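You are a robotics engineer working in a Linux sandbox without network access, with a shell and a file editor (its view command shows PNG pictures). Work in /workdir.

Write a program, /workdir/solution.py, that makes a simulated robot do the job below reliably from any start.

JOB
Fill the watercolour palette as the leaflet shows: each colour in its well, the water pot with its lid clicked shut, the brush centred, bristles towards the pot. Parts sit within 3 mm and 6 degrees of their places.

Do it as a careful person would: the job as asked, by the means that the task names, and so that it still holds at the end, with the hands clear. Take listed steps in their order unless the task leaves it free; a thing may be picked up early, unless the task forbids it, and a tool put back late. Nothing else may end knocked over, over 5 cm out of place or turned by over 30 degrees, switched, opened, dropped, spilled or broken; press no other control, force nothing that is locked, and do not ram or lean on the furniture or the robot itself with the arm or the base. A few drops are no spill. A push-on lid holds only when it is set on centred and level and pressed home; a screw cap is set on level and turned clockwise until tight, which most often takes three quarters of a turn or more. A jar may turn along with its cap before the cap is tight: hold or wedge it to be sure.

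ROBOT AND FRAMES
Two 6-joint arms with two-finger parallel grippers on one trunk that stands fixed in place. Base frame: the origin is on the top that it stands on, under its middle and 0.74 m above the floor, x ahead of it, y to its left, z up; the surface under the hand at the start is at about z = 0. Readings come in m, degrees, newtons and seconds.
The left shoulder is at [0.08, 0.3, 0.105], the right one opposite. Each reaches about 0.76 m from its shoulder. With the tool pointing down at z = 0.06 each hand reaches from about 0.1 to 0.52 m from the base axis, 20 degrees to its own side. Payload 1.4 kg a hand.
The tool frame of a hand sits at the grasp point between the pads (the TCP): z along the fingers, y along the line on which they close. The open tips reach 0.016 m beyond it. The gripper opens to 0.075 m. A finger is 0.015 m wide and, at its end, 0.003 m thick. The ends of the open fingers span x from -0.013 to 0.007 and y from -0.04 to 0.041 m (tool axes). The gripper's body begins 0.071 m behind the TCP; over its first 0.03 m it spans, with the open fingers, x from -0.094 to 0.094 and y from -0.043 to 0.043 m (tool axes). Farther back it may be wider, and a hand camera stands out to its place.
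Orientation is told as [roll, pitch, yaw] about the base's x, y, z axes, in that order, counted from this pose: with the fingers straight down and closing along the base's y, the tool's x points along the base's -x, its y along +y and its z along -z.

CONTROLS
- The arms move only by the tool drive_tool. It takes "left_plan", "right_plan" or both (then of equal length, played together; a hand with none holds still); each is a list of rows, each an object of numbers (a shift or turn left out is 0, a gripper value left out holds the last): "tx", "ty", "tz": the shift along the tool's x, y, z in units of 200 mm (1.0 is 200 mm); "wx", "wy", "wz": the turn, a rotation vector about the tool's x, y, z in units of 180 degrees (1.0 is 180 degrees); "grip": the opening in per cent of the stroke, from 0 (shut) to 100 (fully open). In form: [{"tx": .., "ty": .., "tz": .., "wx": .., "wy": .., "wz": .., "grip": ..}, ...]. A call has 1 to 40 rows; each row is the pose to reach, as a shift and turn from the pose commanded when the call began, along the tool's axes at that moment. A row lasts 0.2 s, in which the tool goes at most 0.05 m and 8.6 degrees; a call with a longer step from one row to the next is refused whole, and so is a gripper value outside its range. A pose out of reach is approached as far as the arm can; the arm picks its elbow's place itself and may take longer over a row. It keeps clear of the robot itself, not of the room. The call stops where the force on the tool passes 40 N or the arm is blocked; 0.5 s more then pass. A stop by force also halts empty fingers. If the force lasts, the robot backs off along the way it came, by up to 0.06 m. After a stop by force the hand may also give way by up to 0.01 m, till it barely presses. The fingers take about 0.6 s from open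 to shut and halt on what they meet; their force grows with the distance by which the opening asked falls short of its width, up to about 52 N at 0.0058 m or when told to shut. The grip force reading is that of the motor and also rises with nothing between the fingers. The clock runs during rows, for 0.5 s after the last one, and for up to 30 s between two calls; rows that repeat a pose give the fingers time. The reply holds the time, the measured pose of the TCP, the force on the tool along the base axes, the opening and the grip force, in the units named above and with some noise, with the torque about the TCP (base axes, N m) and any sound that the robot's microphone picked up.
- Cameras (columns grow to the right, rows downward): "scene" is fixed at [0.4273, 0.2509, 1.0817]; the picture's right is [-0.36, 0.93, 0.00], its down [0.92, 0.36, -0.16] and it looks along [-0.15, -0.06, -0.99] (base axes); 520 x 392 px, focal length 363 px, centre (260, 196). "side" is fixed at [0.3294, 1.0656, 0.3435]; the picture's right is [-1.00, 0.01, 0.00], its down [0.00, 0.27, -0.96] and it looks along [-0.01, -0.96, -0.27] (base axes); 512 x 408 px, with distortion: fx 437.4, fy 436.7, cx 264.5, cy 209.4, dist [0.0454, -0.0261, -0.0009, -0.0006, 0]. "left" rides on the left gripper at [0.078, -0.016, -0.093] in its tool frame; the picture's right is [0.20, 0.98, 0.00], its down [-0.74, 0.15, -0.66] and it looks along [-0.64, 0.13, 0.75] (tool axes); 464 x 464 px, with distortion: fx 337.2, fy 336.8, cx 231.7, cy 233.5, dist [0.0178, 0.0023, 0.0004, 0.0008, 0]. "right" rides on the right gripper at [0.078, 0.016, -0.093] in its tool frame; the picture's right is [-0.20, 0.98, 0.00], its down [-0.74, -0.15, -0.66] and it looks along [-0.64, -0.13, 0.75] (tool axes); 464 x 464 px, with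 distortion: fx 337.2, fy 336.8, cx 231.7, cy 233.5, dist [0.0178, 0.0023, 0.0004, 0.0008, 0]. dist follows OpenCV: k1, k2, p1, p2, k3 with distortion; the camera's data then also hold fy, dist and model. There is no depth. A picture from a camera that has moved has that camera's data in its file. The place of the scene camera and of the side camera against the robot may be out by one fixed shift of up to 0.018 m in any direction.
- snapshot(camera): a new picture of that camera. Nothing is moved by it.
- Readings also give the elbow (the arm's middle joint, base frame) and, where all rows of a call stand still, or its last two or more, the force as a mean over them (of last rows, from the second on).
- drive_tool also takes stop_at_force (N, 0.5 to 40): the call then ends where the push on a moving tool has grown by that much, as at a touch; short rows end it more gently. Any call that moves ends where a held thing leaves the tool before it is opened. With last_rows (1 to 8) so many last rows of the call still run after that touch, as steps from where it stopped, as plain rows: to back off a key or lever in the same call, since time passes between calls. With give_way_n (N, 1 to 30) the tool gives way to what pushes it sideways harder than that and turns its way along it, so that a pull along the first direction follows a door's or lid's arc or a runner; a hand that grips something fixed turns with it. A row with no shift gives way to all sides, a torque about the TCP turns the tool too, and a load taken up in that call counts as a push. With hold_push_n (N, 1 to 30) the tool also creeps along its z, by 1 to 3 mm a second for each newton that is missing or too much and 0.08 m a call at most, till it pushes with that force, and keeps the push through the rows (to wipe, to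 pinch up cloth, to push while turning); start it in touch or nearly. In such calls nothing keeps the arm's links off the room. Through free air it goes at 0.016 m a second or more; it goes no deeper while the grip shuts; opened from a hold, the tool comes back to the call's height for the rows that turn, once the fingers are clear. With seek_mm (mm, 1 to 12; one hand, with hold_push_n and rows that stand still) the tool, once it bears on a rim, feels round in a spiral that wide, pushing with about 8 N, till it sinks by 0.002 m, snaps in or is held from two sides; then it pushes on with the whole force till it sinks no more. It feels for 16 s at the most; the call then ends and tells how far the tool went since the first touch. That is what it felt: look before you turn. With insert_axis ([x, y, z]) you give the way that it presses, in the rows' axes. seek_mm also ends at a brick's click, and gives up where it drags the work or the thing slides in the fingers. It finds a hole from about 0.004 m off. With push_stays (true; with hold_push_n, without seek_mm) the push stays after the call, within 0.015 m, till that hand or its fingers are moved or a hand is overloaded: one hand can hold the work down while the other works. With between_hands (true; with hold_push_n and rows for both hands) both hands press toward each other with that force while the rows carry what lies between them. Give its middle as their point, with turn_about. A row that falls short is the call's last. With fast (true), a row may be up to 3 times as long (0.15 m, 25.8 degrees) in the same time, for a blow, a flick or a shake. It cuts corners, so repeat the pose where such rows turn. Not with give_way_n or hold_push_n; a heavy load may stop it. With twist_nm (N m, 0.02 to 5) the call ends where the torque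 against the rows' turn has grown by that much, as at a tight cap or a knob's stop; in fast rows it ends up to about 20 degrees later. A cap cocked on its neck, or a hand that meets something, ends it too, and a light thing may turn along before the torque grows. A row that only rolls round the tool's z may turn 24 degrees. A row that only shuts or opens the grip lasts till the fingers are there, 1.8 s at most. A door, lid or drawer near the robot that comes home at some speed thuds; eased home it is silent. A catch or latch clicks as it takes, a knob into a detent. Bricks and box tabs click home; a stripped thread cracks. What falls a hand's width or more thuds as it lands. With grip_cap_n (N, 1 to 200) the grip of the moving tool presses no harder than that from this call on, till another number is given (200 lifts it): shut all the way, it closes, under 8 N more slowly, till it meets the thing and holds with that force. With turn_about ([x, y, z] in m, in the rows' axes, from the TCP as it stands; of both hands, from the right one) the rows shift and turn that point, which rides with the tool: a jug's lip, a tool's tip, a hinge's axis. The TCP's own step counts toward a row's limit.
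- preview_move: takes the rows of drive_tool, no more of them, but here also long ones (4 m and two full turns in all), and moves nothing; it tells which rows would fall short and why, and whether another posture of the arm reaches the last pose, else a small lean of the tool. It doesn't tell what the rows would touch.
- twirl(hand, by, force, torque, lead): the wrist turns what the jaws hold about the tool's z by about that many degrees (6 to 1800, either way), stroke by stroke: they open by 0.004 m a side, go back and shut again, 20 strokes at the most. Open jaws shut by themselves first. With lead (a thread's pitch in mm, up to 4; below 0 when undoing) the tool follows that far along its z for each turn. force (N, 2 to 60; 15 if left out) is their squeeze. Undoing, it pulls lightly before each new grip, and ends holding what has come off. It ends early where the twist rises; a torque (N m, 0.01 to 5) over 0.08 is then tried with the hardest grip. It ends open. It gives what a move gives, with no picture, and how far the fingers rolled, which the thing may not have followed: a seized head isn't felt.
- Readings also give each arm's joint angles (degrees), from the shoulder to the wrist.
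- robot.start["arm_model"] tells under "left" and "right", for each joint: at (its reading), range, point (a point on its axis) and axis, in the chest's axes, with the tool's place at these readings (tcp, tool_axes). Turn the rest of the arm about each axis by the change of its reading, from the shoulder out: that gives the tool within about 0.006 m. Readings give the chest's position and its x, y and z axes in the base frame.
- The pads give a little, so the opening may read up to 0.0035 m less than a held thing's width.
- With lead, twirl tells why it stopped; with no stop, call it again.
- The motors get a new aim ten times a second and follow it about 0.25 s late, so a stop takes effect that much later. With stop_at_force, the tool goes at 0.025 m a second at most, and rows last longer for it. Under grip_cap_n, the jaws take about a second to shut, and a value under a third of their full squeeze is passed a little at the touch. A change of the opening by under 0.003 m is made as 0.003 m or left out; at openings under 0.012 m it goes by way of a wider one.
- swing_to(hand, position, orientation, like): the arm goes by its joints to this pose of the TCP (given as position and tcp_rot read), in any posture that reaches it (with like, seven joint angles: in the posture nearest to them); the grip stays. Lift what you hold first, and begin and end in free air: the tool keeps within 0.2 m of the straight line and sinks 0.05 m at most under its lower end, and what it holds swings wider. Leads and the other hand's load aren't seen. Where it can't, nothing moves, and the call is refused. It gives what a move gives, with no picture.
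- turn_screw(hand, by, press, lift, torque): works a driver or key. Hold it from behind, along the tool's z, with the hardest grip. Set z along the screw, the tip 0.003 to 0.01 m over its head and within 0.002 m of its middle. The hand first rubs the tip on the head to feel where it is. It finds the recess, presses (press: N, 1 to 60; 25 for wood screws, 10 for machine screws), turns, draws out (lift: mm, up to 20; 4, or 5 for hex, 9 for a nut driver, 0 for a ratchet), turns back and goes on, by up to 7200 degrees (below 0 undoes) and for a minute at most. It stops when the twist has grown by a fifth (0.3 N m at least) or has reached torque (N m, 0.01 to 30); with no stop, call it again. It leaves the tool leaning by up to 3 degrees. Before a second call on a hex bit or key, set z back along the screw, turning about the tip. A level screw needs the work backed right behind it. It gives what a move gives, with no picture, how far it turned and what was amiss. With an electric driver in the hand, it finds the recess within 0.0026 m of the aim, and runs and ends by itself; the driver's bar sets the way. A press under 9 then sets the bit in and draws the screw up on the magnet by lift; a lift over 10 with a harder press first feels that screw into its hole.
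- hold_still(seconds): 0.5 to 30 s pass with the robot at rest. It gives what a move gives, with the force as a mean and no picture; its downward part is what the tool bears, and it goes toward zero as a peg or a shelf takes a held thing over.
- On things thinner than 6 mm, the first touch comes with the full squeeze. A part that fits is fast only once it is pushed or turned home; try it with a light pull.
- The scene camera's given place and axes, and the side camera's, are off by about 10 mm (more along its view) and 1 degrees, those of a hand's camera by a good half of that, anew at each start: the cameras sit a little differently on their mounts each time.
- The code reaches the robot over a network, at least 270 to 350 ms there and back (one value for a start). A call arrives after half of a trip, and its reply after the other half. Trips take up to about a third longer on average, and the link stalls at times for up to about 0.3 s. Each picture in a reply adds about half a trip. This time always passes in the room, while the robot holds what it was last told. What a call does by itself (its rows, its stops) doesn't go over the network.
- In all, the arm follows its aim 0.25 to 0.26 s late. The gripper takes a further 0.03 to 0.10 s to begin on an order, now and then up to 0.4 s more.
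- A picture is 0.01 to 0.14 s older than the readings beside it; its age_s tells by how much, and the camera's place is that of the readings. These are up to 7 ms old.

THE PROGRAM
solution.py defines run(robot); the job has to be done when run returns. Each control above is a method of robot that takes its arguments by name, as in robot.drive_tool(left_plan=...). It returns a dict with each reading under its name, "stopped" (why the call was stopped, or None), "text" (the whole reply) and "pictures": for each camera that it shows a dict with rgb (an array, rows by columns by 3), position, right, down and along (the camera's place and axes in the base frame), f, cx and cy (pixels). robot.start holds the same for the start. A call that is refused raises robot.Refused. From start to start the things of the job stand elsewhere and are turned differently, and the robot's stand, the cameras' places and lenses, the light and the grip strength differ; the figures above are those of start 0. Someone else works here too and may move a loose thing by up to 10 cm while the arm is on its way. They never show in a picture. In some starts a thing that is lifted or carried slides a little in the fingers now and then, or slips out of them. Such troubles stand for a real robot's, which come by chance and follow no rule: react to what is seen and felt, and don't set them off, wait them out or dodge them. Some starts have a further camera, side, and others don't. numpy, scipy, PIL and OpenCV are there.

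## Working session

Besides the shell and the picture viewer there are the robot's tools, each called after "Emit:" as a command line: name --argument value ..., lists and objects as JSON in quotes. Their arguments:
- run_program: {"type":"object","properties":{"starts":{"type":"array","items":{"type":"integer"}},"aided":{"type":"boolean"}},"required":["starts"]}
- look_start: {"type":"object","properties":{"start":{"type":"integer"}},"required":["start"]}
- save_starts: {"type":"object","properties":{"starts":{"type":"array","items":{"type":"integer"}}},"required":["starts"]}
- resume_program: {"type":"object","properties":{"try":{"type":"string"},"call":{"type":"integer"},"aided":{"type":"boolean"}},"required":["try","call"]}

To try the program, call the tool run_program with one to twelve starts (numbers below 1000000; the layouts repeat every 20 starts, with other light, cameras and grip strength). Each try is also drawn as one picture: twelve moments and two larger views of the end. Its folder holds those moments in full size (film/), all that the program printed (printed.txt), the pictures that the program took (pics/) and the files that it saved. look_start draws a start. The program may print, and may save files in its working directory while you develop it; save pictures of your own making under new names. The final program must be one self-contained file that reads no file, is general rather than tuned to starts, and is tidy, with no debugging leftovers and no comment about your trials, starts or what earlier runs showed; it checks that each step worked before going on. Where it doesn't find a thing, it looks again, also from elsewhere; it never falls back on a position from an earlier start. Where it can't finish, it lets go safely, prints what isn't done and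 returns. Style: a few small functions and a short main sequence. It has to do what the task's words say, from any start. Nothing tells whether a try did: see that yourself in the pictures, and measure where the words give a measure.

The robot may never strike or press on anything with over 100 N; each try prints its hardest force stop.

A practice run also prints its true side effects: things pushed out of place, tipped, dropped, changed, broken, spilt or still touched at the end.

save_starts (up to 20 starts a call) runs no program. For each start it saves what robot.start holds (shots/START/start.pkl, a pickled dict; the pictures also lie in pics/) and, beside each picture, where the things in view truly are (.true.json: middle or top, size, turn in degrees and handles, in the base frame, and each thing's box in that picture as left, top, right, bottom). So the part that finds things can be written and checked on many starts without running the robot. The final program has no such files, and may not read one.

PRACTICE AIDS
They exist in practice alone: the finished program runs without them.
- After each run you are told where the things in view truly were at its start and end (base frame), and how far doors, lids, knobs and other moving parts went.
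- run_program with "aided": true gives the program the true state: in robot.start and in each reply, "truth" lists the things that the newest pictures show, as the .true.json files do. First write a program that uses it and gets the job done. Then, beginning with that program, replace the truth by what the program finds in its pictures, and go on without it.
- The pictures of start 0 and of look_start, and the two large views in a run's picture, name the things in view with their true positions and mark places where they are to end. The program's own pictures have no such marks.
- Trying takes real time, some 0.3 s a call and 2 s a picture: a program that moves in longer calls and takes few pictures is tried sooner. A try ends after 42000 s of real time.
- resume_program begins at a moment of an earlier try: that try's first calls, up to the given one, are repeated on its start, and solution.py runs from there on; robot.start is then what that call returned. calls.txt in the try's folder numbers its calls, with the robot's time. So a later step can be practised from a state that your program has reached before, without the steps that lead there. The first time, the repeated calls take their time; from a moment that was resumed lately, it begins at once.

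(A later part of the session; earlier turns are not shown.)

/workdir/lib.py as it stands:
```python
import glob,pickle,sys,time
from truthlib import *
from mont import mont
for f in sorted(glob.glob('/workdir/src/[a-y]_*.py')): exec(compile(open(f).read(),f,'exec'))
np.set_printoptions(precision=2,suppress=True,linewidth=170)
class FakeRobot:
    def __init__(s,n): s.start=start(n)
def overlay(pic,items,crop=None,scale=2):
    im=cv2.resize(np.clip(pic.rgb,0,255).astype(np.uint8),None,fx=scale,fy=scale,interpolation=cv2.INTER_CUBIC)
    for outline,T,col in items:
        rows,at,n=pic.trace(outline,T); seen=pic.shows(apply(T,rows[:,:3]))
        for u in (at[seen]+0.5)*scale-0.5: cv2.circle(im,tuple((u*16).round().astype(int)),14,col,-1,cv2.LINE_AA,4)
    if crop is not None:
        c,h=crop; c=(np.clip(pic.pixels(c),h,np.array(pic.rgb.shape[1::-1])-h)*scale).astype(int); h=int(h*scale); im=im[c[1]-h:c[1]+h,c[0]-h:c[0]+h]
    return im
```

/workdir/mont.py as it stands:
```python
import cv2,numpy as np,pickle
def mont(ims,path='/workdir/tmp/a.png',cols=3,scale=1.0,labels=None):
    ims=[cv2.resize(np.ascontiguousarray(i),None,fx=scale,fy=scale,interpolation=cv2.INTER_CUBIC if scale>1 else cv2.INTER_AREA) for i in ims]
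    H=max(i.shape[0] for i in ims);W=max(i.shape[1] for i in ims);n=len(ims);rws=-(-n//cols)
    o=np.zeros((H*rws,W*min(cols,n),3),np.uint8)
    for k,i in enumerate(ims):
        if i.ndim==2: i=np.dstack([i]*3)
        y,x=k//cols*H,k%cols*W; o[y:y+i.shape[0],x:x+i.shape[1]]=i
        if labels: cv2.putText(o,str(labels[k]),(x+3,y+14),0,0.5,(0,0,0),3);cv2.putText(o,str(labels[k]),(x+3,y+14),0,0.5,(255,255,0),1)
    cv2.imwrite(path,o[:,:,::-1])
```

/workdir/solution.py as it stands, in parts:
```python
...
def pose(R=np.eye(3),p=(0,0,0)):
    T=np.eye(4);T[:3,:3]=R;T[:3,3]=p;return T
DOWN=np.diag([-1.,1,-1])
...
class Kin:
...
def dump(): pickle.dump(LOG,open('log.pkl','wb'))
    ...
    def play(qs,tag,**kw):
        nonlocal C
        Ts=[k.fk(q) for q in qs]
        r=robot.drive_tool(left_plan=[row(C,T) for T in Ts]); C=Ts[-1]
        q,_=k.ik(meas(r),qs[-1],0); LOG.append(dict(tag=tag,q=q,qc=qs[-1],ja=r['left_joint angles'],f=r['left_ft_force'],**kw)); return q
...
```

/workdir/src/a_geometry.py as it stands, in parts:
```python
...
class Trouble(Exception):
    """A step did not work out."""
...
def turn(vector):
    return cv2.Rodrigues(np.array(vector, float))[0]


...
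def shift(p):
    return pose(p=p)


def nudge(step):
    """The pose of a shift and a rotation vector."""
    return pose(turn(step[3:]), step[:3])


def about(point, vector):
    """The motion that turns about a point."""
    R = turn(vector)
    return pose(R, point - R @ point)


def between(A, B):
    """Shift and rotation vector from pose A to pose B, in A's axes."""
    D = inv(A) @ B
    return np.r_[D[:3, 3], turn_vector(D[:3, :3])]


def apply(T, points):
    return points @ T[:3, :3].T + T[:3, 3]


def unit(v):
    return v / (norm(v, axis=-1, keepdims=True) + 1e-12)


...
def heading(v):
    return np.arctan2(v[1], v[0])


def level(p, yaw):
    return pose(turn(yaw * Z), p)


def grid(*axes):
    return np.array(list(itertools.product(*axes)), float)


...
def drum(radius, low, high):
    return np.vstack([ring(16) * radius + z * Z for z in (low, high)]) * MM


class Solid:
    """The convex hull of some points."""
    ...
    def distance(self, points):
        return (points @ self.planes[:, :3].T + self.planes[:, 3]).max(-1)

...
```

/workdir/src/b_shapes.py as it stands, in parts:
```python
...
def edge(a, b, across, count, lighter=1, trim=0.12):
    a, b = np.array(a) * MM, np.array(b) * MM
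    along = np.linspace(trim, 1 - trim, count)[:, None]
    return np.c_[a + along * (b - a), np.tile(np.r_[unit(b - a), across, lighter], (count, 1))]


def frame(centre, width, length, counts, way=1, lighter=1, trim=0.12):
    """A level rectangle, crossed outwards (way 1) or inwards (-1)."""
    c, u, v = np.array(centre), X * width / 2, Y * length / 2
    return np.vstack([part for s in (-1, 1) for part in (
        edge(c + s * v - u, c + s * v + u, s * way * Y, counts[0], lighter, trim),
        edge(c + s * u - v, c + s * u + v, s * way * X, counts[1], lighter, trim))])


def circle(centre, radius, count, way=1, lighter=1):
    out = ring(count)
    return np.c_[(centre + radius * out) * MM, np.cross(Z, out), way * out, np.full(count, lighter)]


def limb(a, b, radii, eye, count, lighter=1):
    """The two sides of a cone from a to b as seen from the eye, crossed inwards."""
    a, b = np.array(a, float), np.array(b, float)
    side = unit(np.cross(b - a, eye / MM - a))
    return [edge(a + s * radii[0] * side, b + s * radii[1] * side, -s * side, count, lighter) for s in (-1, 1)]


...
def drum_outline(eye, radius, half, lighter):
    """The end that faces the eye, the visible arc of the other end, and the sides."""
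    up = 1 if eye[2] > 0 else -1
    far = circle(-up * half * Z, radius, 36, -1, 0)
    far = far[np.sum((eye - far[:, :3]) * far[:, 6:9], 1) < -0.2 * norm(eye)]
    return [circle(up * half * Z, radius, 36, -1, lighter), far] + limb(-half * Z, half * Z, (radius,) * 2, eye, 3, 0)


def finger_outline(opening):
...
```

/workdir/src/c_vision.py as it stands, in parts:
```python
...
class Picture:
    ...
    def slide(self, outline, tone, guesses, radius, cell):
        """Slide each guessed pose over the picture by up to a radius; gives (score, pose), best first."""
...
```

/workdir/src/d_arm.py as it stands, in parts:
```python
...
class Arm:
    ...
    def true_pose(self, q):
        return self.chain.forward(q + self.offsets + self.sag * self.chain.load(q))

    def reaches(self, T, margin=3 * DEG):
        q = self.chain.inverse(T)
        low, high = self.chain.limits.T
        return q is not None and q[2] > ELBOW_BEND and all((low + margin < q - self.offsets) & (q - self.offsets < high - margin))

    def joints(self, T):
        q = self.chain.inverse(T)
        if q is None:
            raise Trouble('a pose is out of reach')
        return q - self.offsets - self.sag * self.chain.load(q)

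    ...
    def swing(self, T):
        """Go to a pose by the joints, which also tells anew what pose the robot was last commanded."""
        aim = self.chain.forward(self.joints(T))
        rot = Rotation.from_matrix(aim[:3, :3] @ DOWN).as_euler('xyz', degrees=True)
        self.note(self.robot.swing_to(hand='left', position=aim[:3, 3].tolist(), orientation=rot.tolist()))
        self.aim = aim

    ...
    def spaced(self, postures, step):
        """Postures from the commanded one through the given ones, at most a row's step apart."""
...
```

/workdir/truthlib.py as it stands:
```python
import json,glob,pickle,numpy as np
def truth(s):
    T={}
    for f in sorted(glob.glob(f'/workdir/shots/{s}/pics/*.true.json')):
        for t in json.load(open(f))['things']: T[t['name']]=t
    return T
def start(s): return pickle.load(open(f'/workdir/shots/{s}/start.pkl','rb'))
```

View /workdir/tmp/a.png

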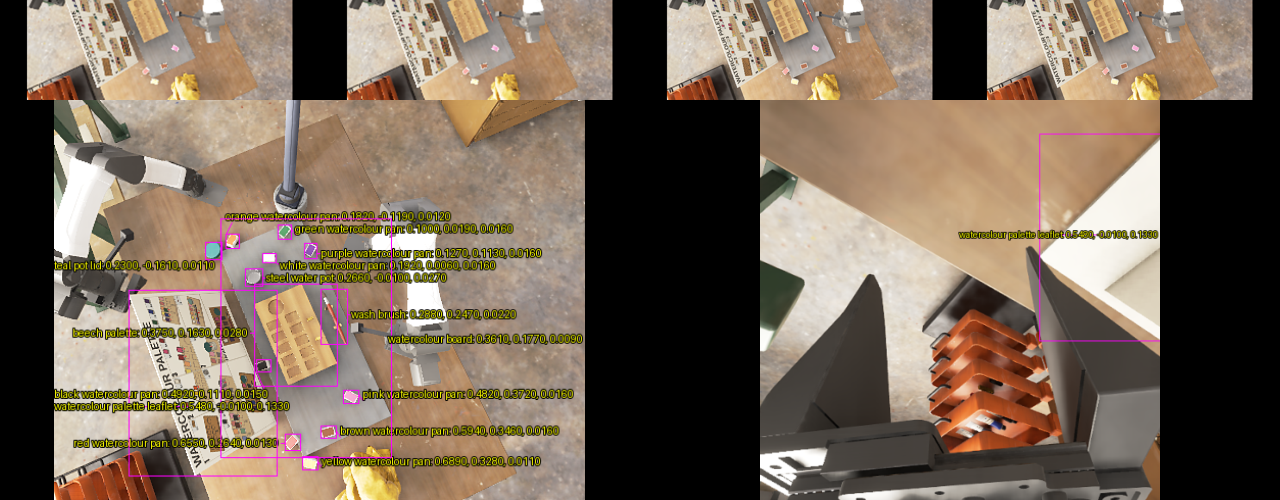

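```bash
cd /workdir/src; cat > e_world.py <<'E'


# ---------------------------------------------------------------- the things on the table

class Kind:
    """What a sort of thing looks like, and the convex pieces that it fills."""

    def __init__(self, outline, tone, *hulls):
        self.outline, self.tone, self.hulls = outline, tone, hulls


def leaflet_outline(eye):
    a, b, c, d = (-210, -96, 2), (210, -96, 2), (210, 57, 265), (-210, 57, 265)
    return np.vstack([edge(a, b, Y, 30), edge(d, c, -Y, 30), edge(a, d, X, 20), edge(b, c, -X, 20)])


def pot_outline(eye):
    return np.vstack(drum_outline(eye, 22, 18, 1) + [circle(18 * Z, 20.8, 36)] * int(eye[2] > 0))


def brush_outline(eye):
    return np.vstack(limb(-50 * X, 38 * X, (6, 6), eye, 16))


CLIPS = [np.array([x, -54, 8.5]) for x in (-42, 18)]
PALETTE = Kind(lambda eye: PALETTE_OUTLINE, 'grey', box((250, 150, 20), -10 * Z), *[box((8, 22, 17), c) for c in CLIPS])
BOARD = Kind(lambda eye: frame((0, 0, 0), 640, 270, (40, 20), -1, 0, 0.02), 'grey', box((640, 270, 30), -15 * Z))
LEAFLET = Kind(leaflet_outline, 'white', np.array([(x, y, z) for x in (-215, 215) for y, z in (
    (-100, 0), (52, 268), (100, 268), (100, 0))]) * MM)
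PANS = Kind(pan_outline, 'white', box(PAN_SIZE))
POT = Kind(pot_outline, 'grey', drum(22.5, -18, 18))
LID = Kind(lambda eye: np.vstack(drum_outline(eye, 25, 6, 0)), 'grey', drum(25.5, -6, 6))
BRUSH = Kind(brush_outline, 'red', box((173, 12, 12)))
ARM_BASE = np.array([0.06, 0.3, 0])
FIXTURES = [Solid(box((4000, 4000, 100), -50 * Z)), Solid(drum(58, 0, 110)), Solid(drum(32, 0, 800)),
            Solid(drum(52, 0, 170) + ARM_BASE)]


class Thing:
    def __init__(self, name, kind, T=None):
        self.name, self.kind, self.pose, self.done = name, kind, T, False

    def solids(self):
        return [] if self.pose is None else [Solid(apply(self.pose, hull)) for hull in self.kind.hulls]

    def fit(self, picture, spread, prior=None, **options):
        prior = self.pose if prior is None else prior
        return picture.fit(self.kind.outline, self.kind.tone, prior, spread, **options)

    def search(self, picture, guesses, radius, spread, cell=2, tries=4):
        """The best fit from guesses that may be out by the radius, and its score."""
        found = picture.slide(self.kind.outline, self.kind.tone, guesses, radius, cell)[:tries]
        fits = [self.fit(picture, spread, T, reaches=(2 * cell + 1, 4, 3, 2, 2)) for _, T in found]
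        return max(fits, key=lambda fit: fit[1], default=(guesses[0], 0.0))


# ---------------------------------------------------------------- keeping clear of them

def wire(corners, gap):
    """Points along all lines between some corners."""
    lines = [np.linspace(a, b, int(norm(a - b) / gap) + 2) for a, b in itertools.combinations(corners, 2)]
    points = np.vstack(lines)
    return points[np.unique((points / (0.6 * gap)).round(), axis=0, return_index=True)[1]]


FINGER_POINTS = np.vstack([np.vstack([np.array(piece) * MM, wire(np.array(piece) * MM, gap * MM)])
                           for piece, gap in zip(FINGER_PIECES, (6, 16))])
BODY_POINTS = np.vstack([wire(box((108, 110, 26), (-42, 0, -78)), 30 * MM), box((108, 110, 26), (-42, 0, -78)),
                         drum(34, -190, -130) - 44 * MM * X, np.linspace([-0.01, 0, -0.11], CAMERA, 8)])
CAMERA_POINTS = 19 * MM * unit(grid(*[(-1, 0, 1)] * 3)) + 5 * MM * unit(CAMERA)


def clearance(arm, T, opening, solids, load=None):
    """The least gap between the hand, with the points that it carries, and the solids."""
    finger = FINGER_POINTS + Y * opening / 2
    points = [finger, finger * [1, -1, 1], BODY_POINTS, arm.mount[:3, 3] + CAMERA_POINTS] + ([] if load is None else [load])
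    wrist = apply(T @ inv(arm.chain.tool), arm.chain.wrist)
    motor = wrist + 0.055 * unit(np.cross(np.cross(Z, wrist - ARM_BASE), -T[:3, 2]))
    points = np.vstack([apply(T, np.vstack(points)), motor + 0.045 * unit(grid(*[(-1, 0, 1)] * 3))])
    return min(solid.distance(points).min() for solid in solids if norm(solid.centre - T[:3, 3]) < solid.radius + 0.3)


def outward(p):
    return unit((p - ARM_BASE) * [1, 1, 0])


def raised(arm, T, height):
    """A reachable pose that much above another, drawn in or leaned only as far as need be."""
    out = outward(T[:3, 3])
    for back, lean in sorted(grid((0, 10, 20, 35, 50, 80, -20), (0, 5, 10, 20, 30)), key=lambda c: abs(c[0]) + 2 * c[1]):
        above = shift(height * Z - back * MM * out) @ about(T[:3, 3], lean * DEG * np.cross(out, Z)) @ T
        if arm.reaches(above):
            return above
    return None


def route(arm, goal, opening, solids, load=None):
    """Joint postures that lead to a pose, clear of the solids."""
    start = arm.tool
    ends = [(T[:3, 3], clearance(arm, T, opening, solids, load) - 2 * MM) for T in (start, goal)]

    def free(a, b):
        for q in np.linspace(a, b, int(np.abs(b - a).max() / (3 * DEG)) + 3)[1:-1]:
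            T = arm.true_pose(q)
            need = min([20 * MM] + [gap + 0.25 * norm(T[:3, 3] - p) for p, gap in ends])
            if clearance(arm, T, opening, solids, load) < need:
                return False
        return True

    first, last = arm.angles, arm.joints(goal)
    hub = np.r_[0, np.radians([0, 100, 65, 90]), 0] + (first + last) / 2 * [1, 0, 0, 0, 0, 1]
    for height in (0, 0.025, 0.05, 0.09):
        ups = [raised(arm, T, max(height + max(start[2, 3], goal[2, 3]) - T[2, 3], 0)) for T in (start, goal)]
        ups = [q if T is None else arm.joints(T) for T, q in zip(ups, (first, last))]
        for vias in ([ups[0], ups[1]], [ups[0], hub, ups[1]])[:1 + (height > 0.03)]:
            path = [first] + vias + [last]
            if all(free(a, b) for a, b in zip(path, path[1:])):
                return path[1:]
    raise Trouble('there is no clear way for the arm')


def stance(p, lean, roll):
    """The tool's axes over a place: leaned away from the arm's base, then rolled."""
    return turn(heading(outward(p)) * Z) @ turn(-lean * DEG * Y) @ DOWN @ turn(roll * DEG * Z)


def viewpoint(arm, target, solids, distance=0.17, roll=0, lean=0):
    """A pose from which the hand's camera looks steeply at a place, past the fingertips."""
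    options = []
    for leaning, rolling, farther, raise_by in grid(range(-10, 50, 10), range(-100, 101, 25), (0, 0.03, 0.07), (14, 0)):
        R = stance(target, leaning, rolling)
        ray = R @ arm.mount[:3, :3] @ turn(raise_by * DEG * X) @ Z
        T = pose(R, target - (distance + farther) * ray - R @ arm.mount[:3, 3])
        cost = 60 * (1 + ray[2]) + 150 * farther + abs(rolling - roll) / 6 + abs(leaning - lean) / 6 - raise_by / 5
        options.append((cost, T))
    for _, T in sorted(options, key=lambda option: option[0]):
        if arm.reaches(T) and clearance(arm, T, STROKE, solids) > 20 * MM:
            return T
    raise Trouble('there is no place to look from')
E
cat > f_calibrate.py <<'E'


# ---------------------------------------------------------------- calibration

def find_mount(arm, picture):
    """Where the hand's camera sits against the fingers, from their outline in its picture."""
    fingers = Thing('fingers', Kind(lambda eye: finger_outline(arm.opening) - np.r_[CAMERA, np.zeros(7)], 'grey'))
    picture.pose, picture.blockers = pose(arm.told_mount[:3, :3], CAMERA), []
    guesses = [shift(CAMERA + depth * MM * picture.pose[:3, 2]) for depth in range(-21, 22, 3)]
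    T, score = fingers.search(picture, guesses, 0.03, (8, 8, 8, 0.4, 0.4, 0.4))
    return shift(CAMERA) @ inv(T) @ picture.pose, score


def fit_arm(arm, views, palette):
    """Joint offsets and camera mount that make all views agree on a level palette; gives its pose."""
    mount = arm.mount

    def misfit(x):
        arm.offsets, arm.mount = x[:6], mount @ nudge(x[6:12])
        lying = level(np.r_[palette[:2, 3], PALETTE_TOP] + x[12:15], heading(palette[:, 0]) + x[15])
        return lying, np.array([between(arm.true_pose(q), lying @ inv(seen) @ inv(arm.mount)) for q, seen in views])

    spread = np.r_[np.array([0.2, 1.5, 1.5, 2, 2, 3]) * DEG, [0.5 * MM] * 3, [0.3 * DEG] * 3, 0.1, 0.1, 1.5 * MM, 1]
    noise = np.repeat([0.7 * MM, 0.2 * DEG], 3)
    best = least_squares(lambda x: np.r_[(misfit(x)[1] / noise).ravel(), x / spread], np.zeros(16), x_scale=spread, loss='soft_l1')
    lying, errors = misfit(best.x)
    return lying, np.median(norm(errors[:, :3], axis=1))
E
cd ..; cat > x4.py <<'E'


import pickle
LOG=[]
def run(robot):
    arm=Arm(robot); tr={t['name']:t for t in robot.start['truth']}
    tp=lambda n,z=None: level(np.r_[tr[n]['centre'][:2],tr[n]['centre'][2] if z is None else z],tr[n]['yaw']*DEG)
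    W={'palette':Thing('palette',PALETTE,tp('beech palette',PALETTE_TOP)),'leaflet':Thing('leaflet',LEAFLET,tp('watercolour palette leaflet',0)),
       'board':Thing('board',BOARD,level([0.361,0.177,0.009],-135*DEG)),'pot':Thing('pot',POT,tp('steel water pot')),'lid':Thing('lid',LID,tp('teal pot lid')),'brush':Thing('brush',BRUSH,tp('wash brush'))}
    for n in tr:
        if n.endswith(' pan'): W[n.split()[0]]=Thing(n.split()[0],PANS,tp(n))
    solids=FIXTURES+[s for t in W.values() for s in t.solids()]
    robot.swing_to(hand='right',position=[0.28,-0.40,0.14],orientation=[0,-5,-25])
    arm.swing(pose(stance(np.array([0.26,0.40,0]),5,0),[0.26,0.40,0.12]))
    def go(T):
        arm.play(arm.spaced(route(arm,T,STROKE,solids),0.03)+[arm.joints(T)])
        if arm.reply['stopped'] or norm(between(arm.aim,arm.read)[:3])>0.008: print('STOP',arm.reply['stopped'],between(arm.aim,arm.read).round(3))
    def look(tag):
        p=arm.look(); LOG.append(dict(tag=tag,q=arm.angles,rgb=p.rgb.round().clip(0,255).astype(np.uint8),pose=p.pose,focal=p.focal,centre=p.centre,distortion=p.distortion,opening=arm.opening,tool=arm.tool)); return p
    pal=W['palette']; views=[]
    for i,(x,y,roll,lean,d) in enumerate([(0,10,0,0,0.2),(-50,10,-75,0,0.17),(-50,20,50,20,0.2),(40,20,100,10,0.17),(40,10,-25,30,0.17),(0,0,-100,10,0.22),(20,-20,25,-10,0.17),(-20,30,0,40,0.22)]):
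        go(viewpoint(arm,apply(pal.pose,np.array([x,y,0])*MM),solids,d,roll,lean))
        if i==0:
            arm.mount,sc=find_mount(arm,arm.look()); print('mount',sc,(arm.mount[:3,3]-CAMERA)*1000)
        p=look('cal')
        T,sc=pal.search(p,[about(pal.pose[:3,3],a*DEG*Z)@shift(dz*Z)@pal.pose for a in(-4,-2,0,2,4) for dz in(-0.01,0,0.01)],0.035,(20,20,20,4,4,4))
        print('view',round(sc,2),(between(pal.pose,T)*np.repeat([1000,57.3],3)).round(1)); views.append((arm.angles,inv(p.pose)@T))
    T,err=fit_arm(arm,views,pal.pose); print('offsets',np.degrees(arm.offsets).round(2),'err',err,(between(pal.pose,T)*np.repeat([1000,57.3],3)).round(1),(arm.mount[:3,3]-CAMERA)*1000); pal.pose=T
    for name in ['pot','lid','brush','white','yellow','red','green','black','blue']:
        for roll in (-75,0,75):
            try: go(viewpoint(arm,W[name].pose[:3,3],solids,0.15 if name!='brush' else 0.2,roll))
            except Trouble as e: print(name,roll,e); continue
            look(name)
    for roll,lean in ((-100,10),(0,0),(100,10),(60,30)):
        go(viewpoint(arm,apply(pal.pose,np.array([-12,-54,0])*MM),solids,0.15,roll,lean)); look('clips')
    L=W['leaflet'].pose
    for back in (0.05,0.03):
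        tgt=apply(L,np.array([0.1,-0.072,0.04])); R=level([0,0,0],heading(L[:,1]))[:3,:3]@turn(-22*DEG*Y)@DOWN
        ray=R@arm.mount[:3,:3]@turn(16*DEG*X)@Z; T=pose(R,tgt-(0.135+back)*ray-R@arm.mount[:3,3]); print(arm.reaches(T),clearance(arm,T,STROKE,solids))
        if arm.reaches(T) and clearance(arm,T,STROKE,solids)>0.008: go(T); look('leaflet')
    pickle.dump(dict(log=LOG,views=views,mount=arm.mount,offsets=arm.offsets,pal=pal.pose),open('log.pkl','wb'))
E
cat src/[a-y]_*.py x4.py > solution.py
```

```text
(no output)
```

Emit:
run_program --starts '[12,18]' --aided true

```text
start 12: the program ran to its end; ended at 187 s after 77 calls; force stops 0; side effects: none; picture: runs/007_start12/film.png
truly, at the start (base frame, m): beech palette middle [0.375, 0.163, 0.028], turned -135.0 degrees; white watercolour pan middle [0.134, -0.07, 0.012], turned 65.0 degrees; yellow watercolour pan middle [0.54, 0.312, 0.016], turned -73.0 degrees; orange watercolour pan middle [0.166, -0.011, 0.016], turned -135.0 degrees; red watercolour pan middle [0.66, 0.289, 0.016], turned 108.0 degrees; pink watercolour pan middle [0.531, 0.516, 0.007], turned 160.0 degrees; purple watercolour pan middle [0.155, 0.135, 0.016], turned -91.0 degrees; blue watercolour pan middle [0.343, 0.417, 0.007], turned -178.0 degrees; green watercolour pan middle [0.113, 0.091, 0.016], turned -65.0 degrees; brown watercolour pan middle [0.552, 0.368, 0.016], turned -135.0 degrees; black watercolour pan middle [0.507, 0.254, 0.016], turned -30.0 degrees; steel water pot middle [0.327, -0.04, 0.027], turned -131.0 degrees; wash brush middle [0.288, 0.247, 0.022], turned -135.0 degrees; teal pot lid middle [0.225, -0.117, 0.015], turned 163.0 degrees; watercolour board middle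 [0.361, 0.177, 0.009], turned -135.0 degrees; watercolour palette leaflet middle [0.552, -0.019, 0.133], turned -133.0 degrees
truly, at the end (base frame, m): beech palette middle [0.375, 0.163, 0.028], turned -135.0 degrees; white watercolour pan middle [0.134, -0.07, 0.012], turned 65.0 degrees; yellow watercolour pan middle [0.54, 0.312, 0.016], turned -73.0 degrees; orange watercolour pan middle [0.166, -0.011, 0.016], turned -135.0 degrees; red watercolour pan middle [0.66, 0.289, 0.016], turned 108.0 degrees; pink watercolour pan middle [0.531, 0.516, 0.007], turned 160.0 degrees; purple watercolour pan middle [0.155, 0.135, 0.016], turned -91.0 degrees; blue watercolour pan middle [0.343, 0.417, 0.007], turned -178.0 degrees; green watercolour pan middle [0.113, 0.091, 0.016], turned -65.0 degrees; brown watercolour pan middle [0.552, 0.368, 0.016], turned -135.0 degrees; black watercolour pan middle [0.507, 0.254, 0.016], turned -30.0 degrees; steel water pot middle [0.327, -0.04, 0.027], turned -131.0 degrees; wash brush middle [0.288, 0.247, 0.022], turned -135.0 degrees; teal pot lid middle [0.225, -0.117, 0.015], turned 163.0 degrees; watercolour palette leaflet middle [0.552, -0.019, 0.133], turned -133.0 degrees; watercolour board middle [0.361, 0.177, 0.009], turned -135.0 degrees
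mount 0.3860092659987882 [ 9.75031536 -4.13832718 -5.95687691]
view 0.9 [ 8.2 -1.6  2.5  2.3 -1.6 -1.1]
view 0.88 [ 6.1  0.2  4.5  1.7 -0.5 -0.9]
view 0.86 [ 6.3 -2.7  2.4  2.5 -2.1 -1.3]
view 0.86 [ 5.7 -1.5 -0.3  1.3 -3.  -1.5]
view 0.86 [ 7.9 -2.9  2.3  2.1 -1.5 -1. ]
view 0.87 [ 8.5  0.8  5.2  1.2 -0.7 -1.1]
view 0.87 [ 7.8 -3.3  2.1  2.3 -2.4 -0.8]
view 0.9 [ 7.  -1.8  2.3  2.3 -1.6 -1. ]
offsets [0.   0.28 0.34 0.23 2.35 1.12] err 0.0007929713551020503 [-0.4 -7.6  0.4  0.   0.   0.1] [ 6.24065367 -3.43500419 -7.45984763]
white 0 there is no clear way for the arm
white 75 there is no clear way for the arm
STOP None [ 0.002  0.007 -0.008 -0.029  0.005 -0.003]
green 75 there is no clear way for the arm
True 0.02680315392999444
True 0.007479338558191717

start 18: the program ran to its end; ended at 203 s after 83 calls; force stops 0; side effects: none; picture: runs/007_start18/film.png
truly, at the start (base frame, m): beech palette middle [0.375, 0.163, 0.028], turned -135.0 degrees; white watercolour pan middle [0.204, 0.025, 0.016], turned -52.0 degrees; yellow watercolour pan middle [0.534, 0.371, 0.016], turned 50.0 degrees; orange watercolour pan middle [0.128, -0.056, 0.013], turned -35.0 degrees; red watercolour pan middle [0.508, 0.325, 0.016], turned 145.0 degrees; pink watercolour pan middle [0.308, 0.489, 0.007], turned -172.0 degrees; purple watercolour pan middle [0.117, 0.069, 0.016], turned -138.0 degrees; blue watercolour pan middle [0.475, 0.438, 0.016], turned 137.0 degrees; green watercolour pan middle [0.103, 0.135, 0.007], turned -38.0 degrees; brown watercolour pan middle [0.617, 0.36, 0.016], turned -136.0 degrees; black watercolour pan middle [0.592, 0.226, 0.016], turned 174.0 degrees; steel water pot middle [0.289, 0.005, 0.027], turned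 102.0 degrees; wash brush middle [0.288, 0.247, 0.022], turned -135.0 degrees; teal pot lid middle [0.198, -0.12, 0.014], turned 54.0 degrees; watercolour board middle [0.361, 0.177, 0.009], turned -135.0 degrees; watercolour palette leaflet middle [0.548, -0.01, 0.133], turned -135.0 degrees
truly, at the end (base frame, m): beech palette middle [0.375, 0.163, 0.028], turned -135.0 degrees; white watercolour pan middle [0.204, 0.025, 0.016], turned -52.0 degrees; yellow watercolour pan middle [0.534, 0.371, 0.016], turned 50.0 degrees; orange watercolour pan middle [0.128, -0.056, 0.013], turned -35.0 degrees; red watercolour pan middle [0.508, 0.325, 0.016], turned 145.0 degrees; pink watercolour pan middle [0.308, 0.489, 0.007], turned -172.0 degrees; purple watercolour pan middle [0.117, 0.069, 0.016], turned -138.0 degrees; blue watercolour pan middle [0.475, 0.438, 0.016], turned 137.0 degrees; green watercolour pan middle [0.103, 0.135, 0.007], turned -38.0 degrees; brown watercolour pan middle [0.617, 0.36, 0.016], turned -136.0 degrees; black watercolour pan middle [0.592, 0.226, 0.016], turned 174.0 degrees; steel water pot middle [0.289, 0.005, 0.027], turned 102.0 degrees; wash brush middle [0.288, 0.247, 0.022], turned -135.0 degrees; teal pot lid middle [0.198, -0.12, 0.014], turned 54.0 degrees; watercolour palette leaflet middle [0.548, -0.01, 0.133], turned -135.0 degrees; watercolour board middle [0.361, 0.177, 0.009], turned -135.0 degrees
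mount 0.09862567857595775 [-1.27193541  0.93495671  2.69727494]
view 0.83 [ 9.9 11.2 -1.1  1.6 -1.3 -3.8]
view 0.85 [-5.1 -0.4 -1.7  2.   0.2 -3.5]
view 0.85 [15.6  3.1 -0.8  1.  -1.4 -3.8]
view 0.84 [17.2 -2.  -0.9  0.1 -0.4 -3.7]
view 0.8 [ 5.7 12.  -1.6  1.8 -1.3 -3.5]
view 0.86 [-4.8  1.8  1.   1.6  0.7 -3.4]
view 0.82 [16.2  8.5 -2.4  1.3 -2.2 -3.5]
view 0.85 [ 7.7 10.1  0.9  1.3 -0.7 -3.6]
offsets [-0.   -0.53  0.44  0.9   0.84  2.17] err 0.0007502260799714404 [ 6.5 -7.1  0.1  0.   0.  -0.2] [6.59000704 3.32151335 3.13703649]
green 75 there is no clear way for the arm
True 0.03455853863343955
True 0.015270154470067132
```

```bash
cd /workdir; cat runs/007_start*/printed.txt
```

```text
mount 0.3860092659987882 [ 9.75031536 -4.13832718 -5.95687691]
view 0.9 [ 8.2 -1.6  2.5  2.3 -1.6 -1.1]
view 0.88 [ 6.1  0.2  4.5  1.7 -0.5 -0.9]
view 0.86 [ 6.3 -2.7  2.4  2.5 -2.1 -1.3]
view 0.86 [ 5.7 -1.5 -0.3  1.3 -3.  -1.5]
view 0.86 [ 7.9 -2.9  2.3  2.1 -1.5 -1. ]
view 0.87 [ 8.5  0.8  5.2  1.2 -0.7 -1.1]
view 0.87 [ 7.8 -3.3  2.1  2.3 -2.4 -0.8]
view 0.9 [ 7.  -1.8  2.3  2.3 -1.6 -1. ]
offsets [0.   0.28 0.34 0.23 2.35 1.12] err 0.0007929713551020503 [-0.4 -7.6  0.4  0.   0.   0.1] [ 6.24065367 -3.43500419 -7.45984763]
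white 0 there is no clear way for the arm
white 75 there is no clear way for the arm
STOP None [ 0.002  0.007 -0.008 -0.029  0.005 -0.003]
green 75 there is no clear way for the arm
True 0.02680315392999444
True 0.007479338558191717
mount 0.09862567857595775 [-1.27193541  0.93495671  2.69727494]
view 0.83 [ 9.9 11.2 -1.1  1.6 -1.3 -3.8]
view 0.85 [-5.1 -0.4 -1.7  2.   0.2 -3.5]
view 0.85 [15.6  3.1 -0.8  1.  -1.4 -3.8]
view 0.84 [17.2 -2.  -0.9  0.1 -0.4 -3.7]
view 0.8 [ 5.7 12.  -1.6  1.8 -1.3 -3.5]
view 0.86 [-4.8  1.8  1.   1.6  0.7 -3.4]
view 0.82 [16.2  8.5 -2.4  1.3 -2.2 -3.5]
view 0.85 [ 7.7 10.1  0.9  1.3 -0.7 -3.6]
offsets [-0.   -0.53  0.44  0.9   0.84  2.17] err 0.0007502260799714404 [ 6.5 -7.1  0.1  0.   0.  -0.2] [6.59000704 3.32151335 3.13703649]
green 75 there is no clear way for the arm
True 0.03455853863343955
True 0.015270154470067132
```

```bash
cd /workdir; ls; ls runs; wc -l src/*.py x4.py lib.py; cat src/a_geometry.py src/b_shapes.py
```

```text
an1.py
an2.py
an3.py
an4.py
an5.py
an6.py
cam.py
edgefit.py
kin.py
lib.py
mont.py
pics
runs
shots
solution.py
src
start0
tmp
truthlib.py
x1.py
x2.py
x3.py
x4.py
x_common.py
002_start1
003_start0
004_start0
004_start3
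004_start8
005_start3
006_start3
007_start12
007_start18
  113 src/a_geometry.py
   89 src/b_shapes.py
  115 src/c_vision.py
  165 src/d_arm.py
  139 src/e_world.py
   27 src/f_calibrate.py
   41 x4.py
   15 lib.py
  704 total
import itertools

import cv2
import numpy as np
from numpy.lib.stride_tricks import sliding_window_view
from numpy.linalg import inv, norm
from scipy.optimize import least_squares, linear_sum_assignment
from scipy.spatial import ConvexHull
from scipy.spatial.transform import Rotation

MM, DEG = 0.001, np.pi / 180
X, Y, Z = np.eye(3)
DOWN = np.diag([-1.0, 1.0, -1.0])


class Trouble(Exception):
    """A step did not work out."""


# ---------------------------------------------------------------- geometry

def turn(vector):
    return cv2.Rodrigues(np.array(vector, float))[0]


def turn_vector(R):
    return Rotation.from_matrix(R).as_rotvec()


def pose(R=np.eye(3), p=(0, 0, 0)):
    T = np.eye(4)
    T[:3, :3], T[:3, 3] = R, p
    return T


def shift(p):
    return pose(p=p)


def nudge(step):
    """The pose of a shift and a rotation vector."""
    return pose(turn(step[3:]), step[:3])


def about(point, vector):
    """The motion that turns about a point."""
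    R = turn(vector)
    return pose(R, point - R @ point)


def between(A, B):
    """Shift and rotation vector from pose A to pose B, in A's axes."""
    D = inv(A) @ B
    return np.r_[D[:3, 3], turn_vector(D[:3, :3])]


def apply(T, points):
    return points @ T[:3, :3].T + T[:3, 3]


def unit(v):
    return v / (norm(v, axis=-1, keepdims=True) + 1e-12)


def angle(a, b, axis):
    """The angle from a to b about the axis."""
    return np.arctan2(np.cross(a, b) @ axis, a @ b - (a @ axis) * (b @ axis))


def heading(v):
    return np.arctan2(v[1], v[0])


def level(p, yaw):
    return pose(turn(yaw * Z), p)


def grid(*axes):
    return np.array(list(itertools.product(*axes)), float)


def box(size, centre=(0, 0, 0)):
    return (grid(*[(-0.5, 0.5)] * 3) * size + centre) * MM


def ring(count):
    a = np.arange(count) * 2 * np.pi / count
    return np.c_[np.cos(a), np.sin(a), 0 * a]


def drum(radius, low, high):
    return np.vstack([ring(16) * radius + z * Z for z in (low, high)]) * MM


class Solid:
    """The convex hull of some points."""

    def __init__(self, points):
        self.planes = np.unique(ConvexHull(points).equations.round(6), axis=0)
        self.centre = points.mean(0)
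        self.radius = norm(points - self.centre, axis=1).max()

    def distance(self, points):
        return (points @ self.planes[:, :3].T + self.planes[:, 3]).max(-1)

    def hides(self, points, eye, margin):
        """Which of the points lie behind the solid, grown by the margin."""
        rays = points - eye
        rate = rays @ self.planes[:, :3].T
        reach = (margin - self.planes[:, :3] @ eye - self.planes[:, 3]) / np.where(rate == 0, 1e-12, rate)
        enter = np.where(rate < 0, reach, 0).max(1)
        leave = np.where(rate >= 0, reach, np.inf).min(1)
        return enter < np.minimum(leave, 1 - 4 * MM / norm(rays, axis=1))


# ---------------------------------------------------------------- shapes (sizes in mm)
# An outline has a row for each sample of an edge: its place, its direction, the way across
# it, and 1 where the picture gets lighter that way or 0 where it may change either way.

def edge(a, b, across, count, lighter=1, trim=0.12):
    a, b = np.array(a) * MM, np.array(b) * MM
    along = np.linspace(trim, 1 - trim, count)[:, None]
    return np.c_[a + along * (b - a), np.tile(np.r_[unit(b - a), across, lighter], (count, 1))]


def frame(centre, width, length, counts, way=1, lighter=1, trim=0.12):
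    """A level rectangle, crossed outwards (way 1) or inwards (-1)."""
    c, u, v = np.array(centre), X * width / 2, Y * length / 2
    return np.vstack([part for s in (-1, 1) for part in (
        edge(c + s * v - u, c + s * v + u, s * way * Y, counts[0], lighter, trim),
        edge(c + s * u - v, c + s * u + v, s * way * X, counts[1], lighter, trim))])


def circle(centre, radius, count, way=1, lighter=1):
    out = ring(count)
    return np.c_[(centre + radius * out) * MM, np.cross(Z, out), way * out, np.full(count, lighter)]


def limb(a, b, radii, eye, count, lighter=1):
    """The two sides of a cone from a to b as seen from the eye, crossed inwards."""
    a, b = np.array(a, float), np.array(b, float)
    side = unit(np.cross(b - a, eye / MM - a))
    return [edge(a + s * radii[0] * side, b + s * radii[1] * side, -s * side, count, lighter) for s in (-1, 1)]


BOARD_TOP, PALETTE_TOP = 9 * MM, 29 * MM
WELLS = [np.array([-96.5 + 36 * column, y, 0]) for y in (45, -11) for column in range(5)]
POT_WELL = np.array([92.2, 20, 0])
PAN_SIZE = np.array([24, 36, 14])
PAN = dict(round=1.5, body=6.0, paint=(20, 32), top=7.0)
PALETTE_OUTLINE = np.vstack([frame(well, 25.2, 37.2, (4, 5)) for well in WELLS] + [
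    circle(POT_WELL, 22.8, 24), frame((0, 0, 0), 250, 150, (30, 18), -1, 0, 0.02)])


def pan_outline(eye):
    """The rounded white tub and, where it shows, the cake of paint on it."""
    eye, r = eye / MM, PAN['round']
    low, high = -PAN_SIZE / 2 + r, np.r_[PAN_SIZE[:2] / 2, PAN['body']] - r
    parts = []
    for i, j, k in ((0, 1, 2), (0, 2, 1), (1, 2, 0)):
        for si, sj in itertools.product((-1, 1), repeat=2):
            a, b = low.copy(), high.copy()
            a[i] = b[i] = high[i] if si > 0 else low[i]
            a[j] = b[j] = high[j] if sj > 0 else low[j]
            if (si * (eye - a)[i] > 0) != (sj * (eye - a)[j] > 0):
                out = unit(np.cross(np.eye(3)[k], eye - a))
                out *= np.sign(out[i] * si + out[j] * sj)
                parts.append(edge(a + r * out, b + r * out, -out, (7, 10, 4)[k], trim=0.08))
    if unit(eye)[2] > 0.2:
        paint = frame((0, 0, PAN['top']), *PAN['paint'], (6, 9))
        paint[paint[:, 6:9] @ eye > norm(paint[:, :3] * paint[:, 6:9], axis=1) / MM, 2] = PAN['body'] * MM
        parts.append(paint)
    return np.vstack(parts)


def drum_outline(eye, radius, half, lighter):
    """The end that faces the eye, the visible arc of the other end, and the sides."""
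    up = 1 if eye[2] > 0 else -1
    far = circle(-up * half * Z, radius, 36, -1, 0)
    far = far[np.sum((eye - far[:, :3]) * far[:, 6:9], 1) < -0.2 * norm(eye)]
    return [circle(up * half * Z, radius, 36, -1, lighter), far] + limb(-half * Z, half * Z, (radius,) * 2, eye, 3, 0)


def finger_outline(opening):
    parts = []
    for side in (-1, 1):
        inner, outer, heel, root, knee, hip = (FINGER + Y * opening / MM / 2) * [1, side, 1]
        parts += [edge(heel, root, -side * Y, 14), edge(inner, heel, -side * Y, 4, trim=0.2),
                  edge(outer, knee, side * Y, 8), edge(knee, hip, side * Y, 8), edge(inner, outer, Z, 2, trim=0.4)]
    return np.vstack(parts)


FINGER = np.array([[5.6, 0.9, 16.7], [7.1, 3.2, 15.7], [-7, 0.3, 14.2], [-52.2, 3.1, -36.5], [6.9, 8.3, -11.8], [7, 21.6, -43.7]])
FINGER_PIECES = (
    [(x, y, z) for z, xs, ys in ((16, (7, -6), (0, 3)), (-12, (7, -31), (0, 8.5))) for x in xs for y in ys],
    [(x, y, z) for z, xs, ys in ((-12, (7, -31), (0, 8.5)), (-68, (9, -88), (0, 32))) for x in xs for y in ys])


def hand_hulls(opening):
    """Corners of the fingers and of the gripper's rail, in the tool's frame."""
    return [(np.array(piece) * MM + Y * opening / 2) * [1, side, 1] for piece in FINGER_PIECES for side in (-1, 1)] + [
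        box((108, 100 + opening / MM / 2, 26), (-42, 0, -78))]
```

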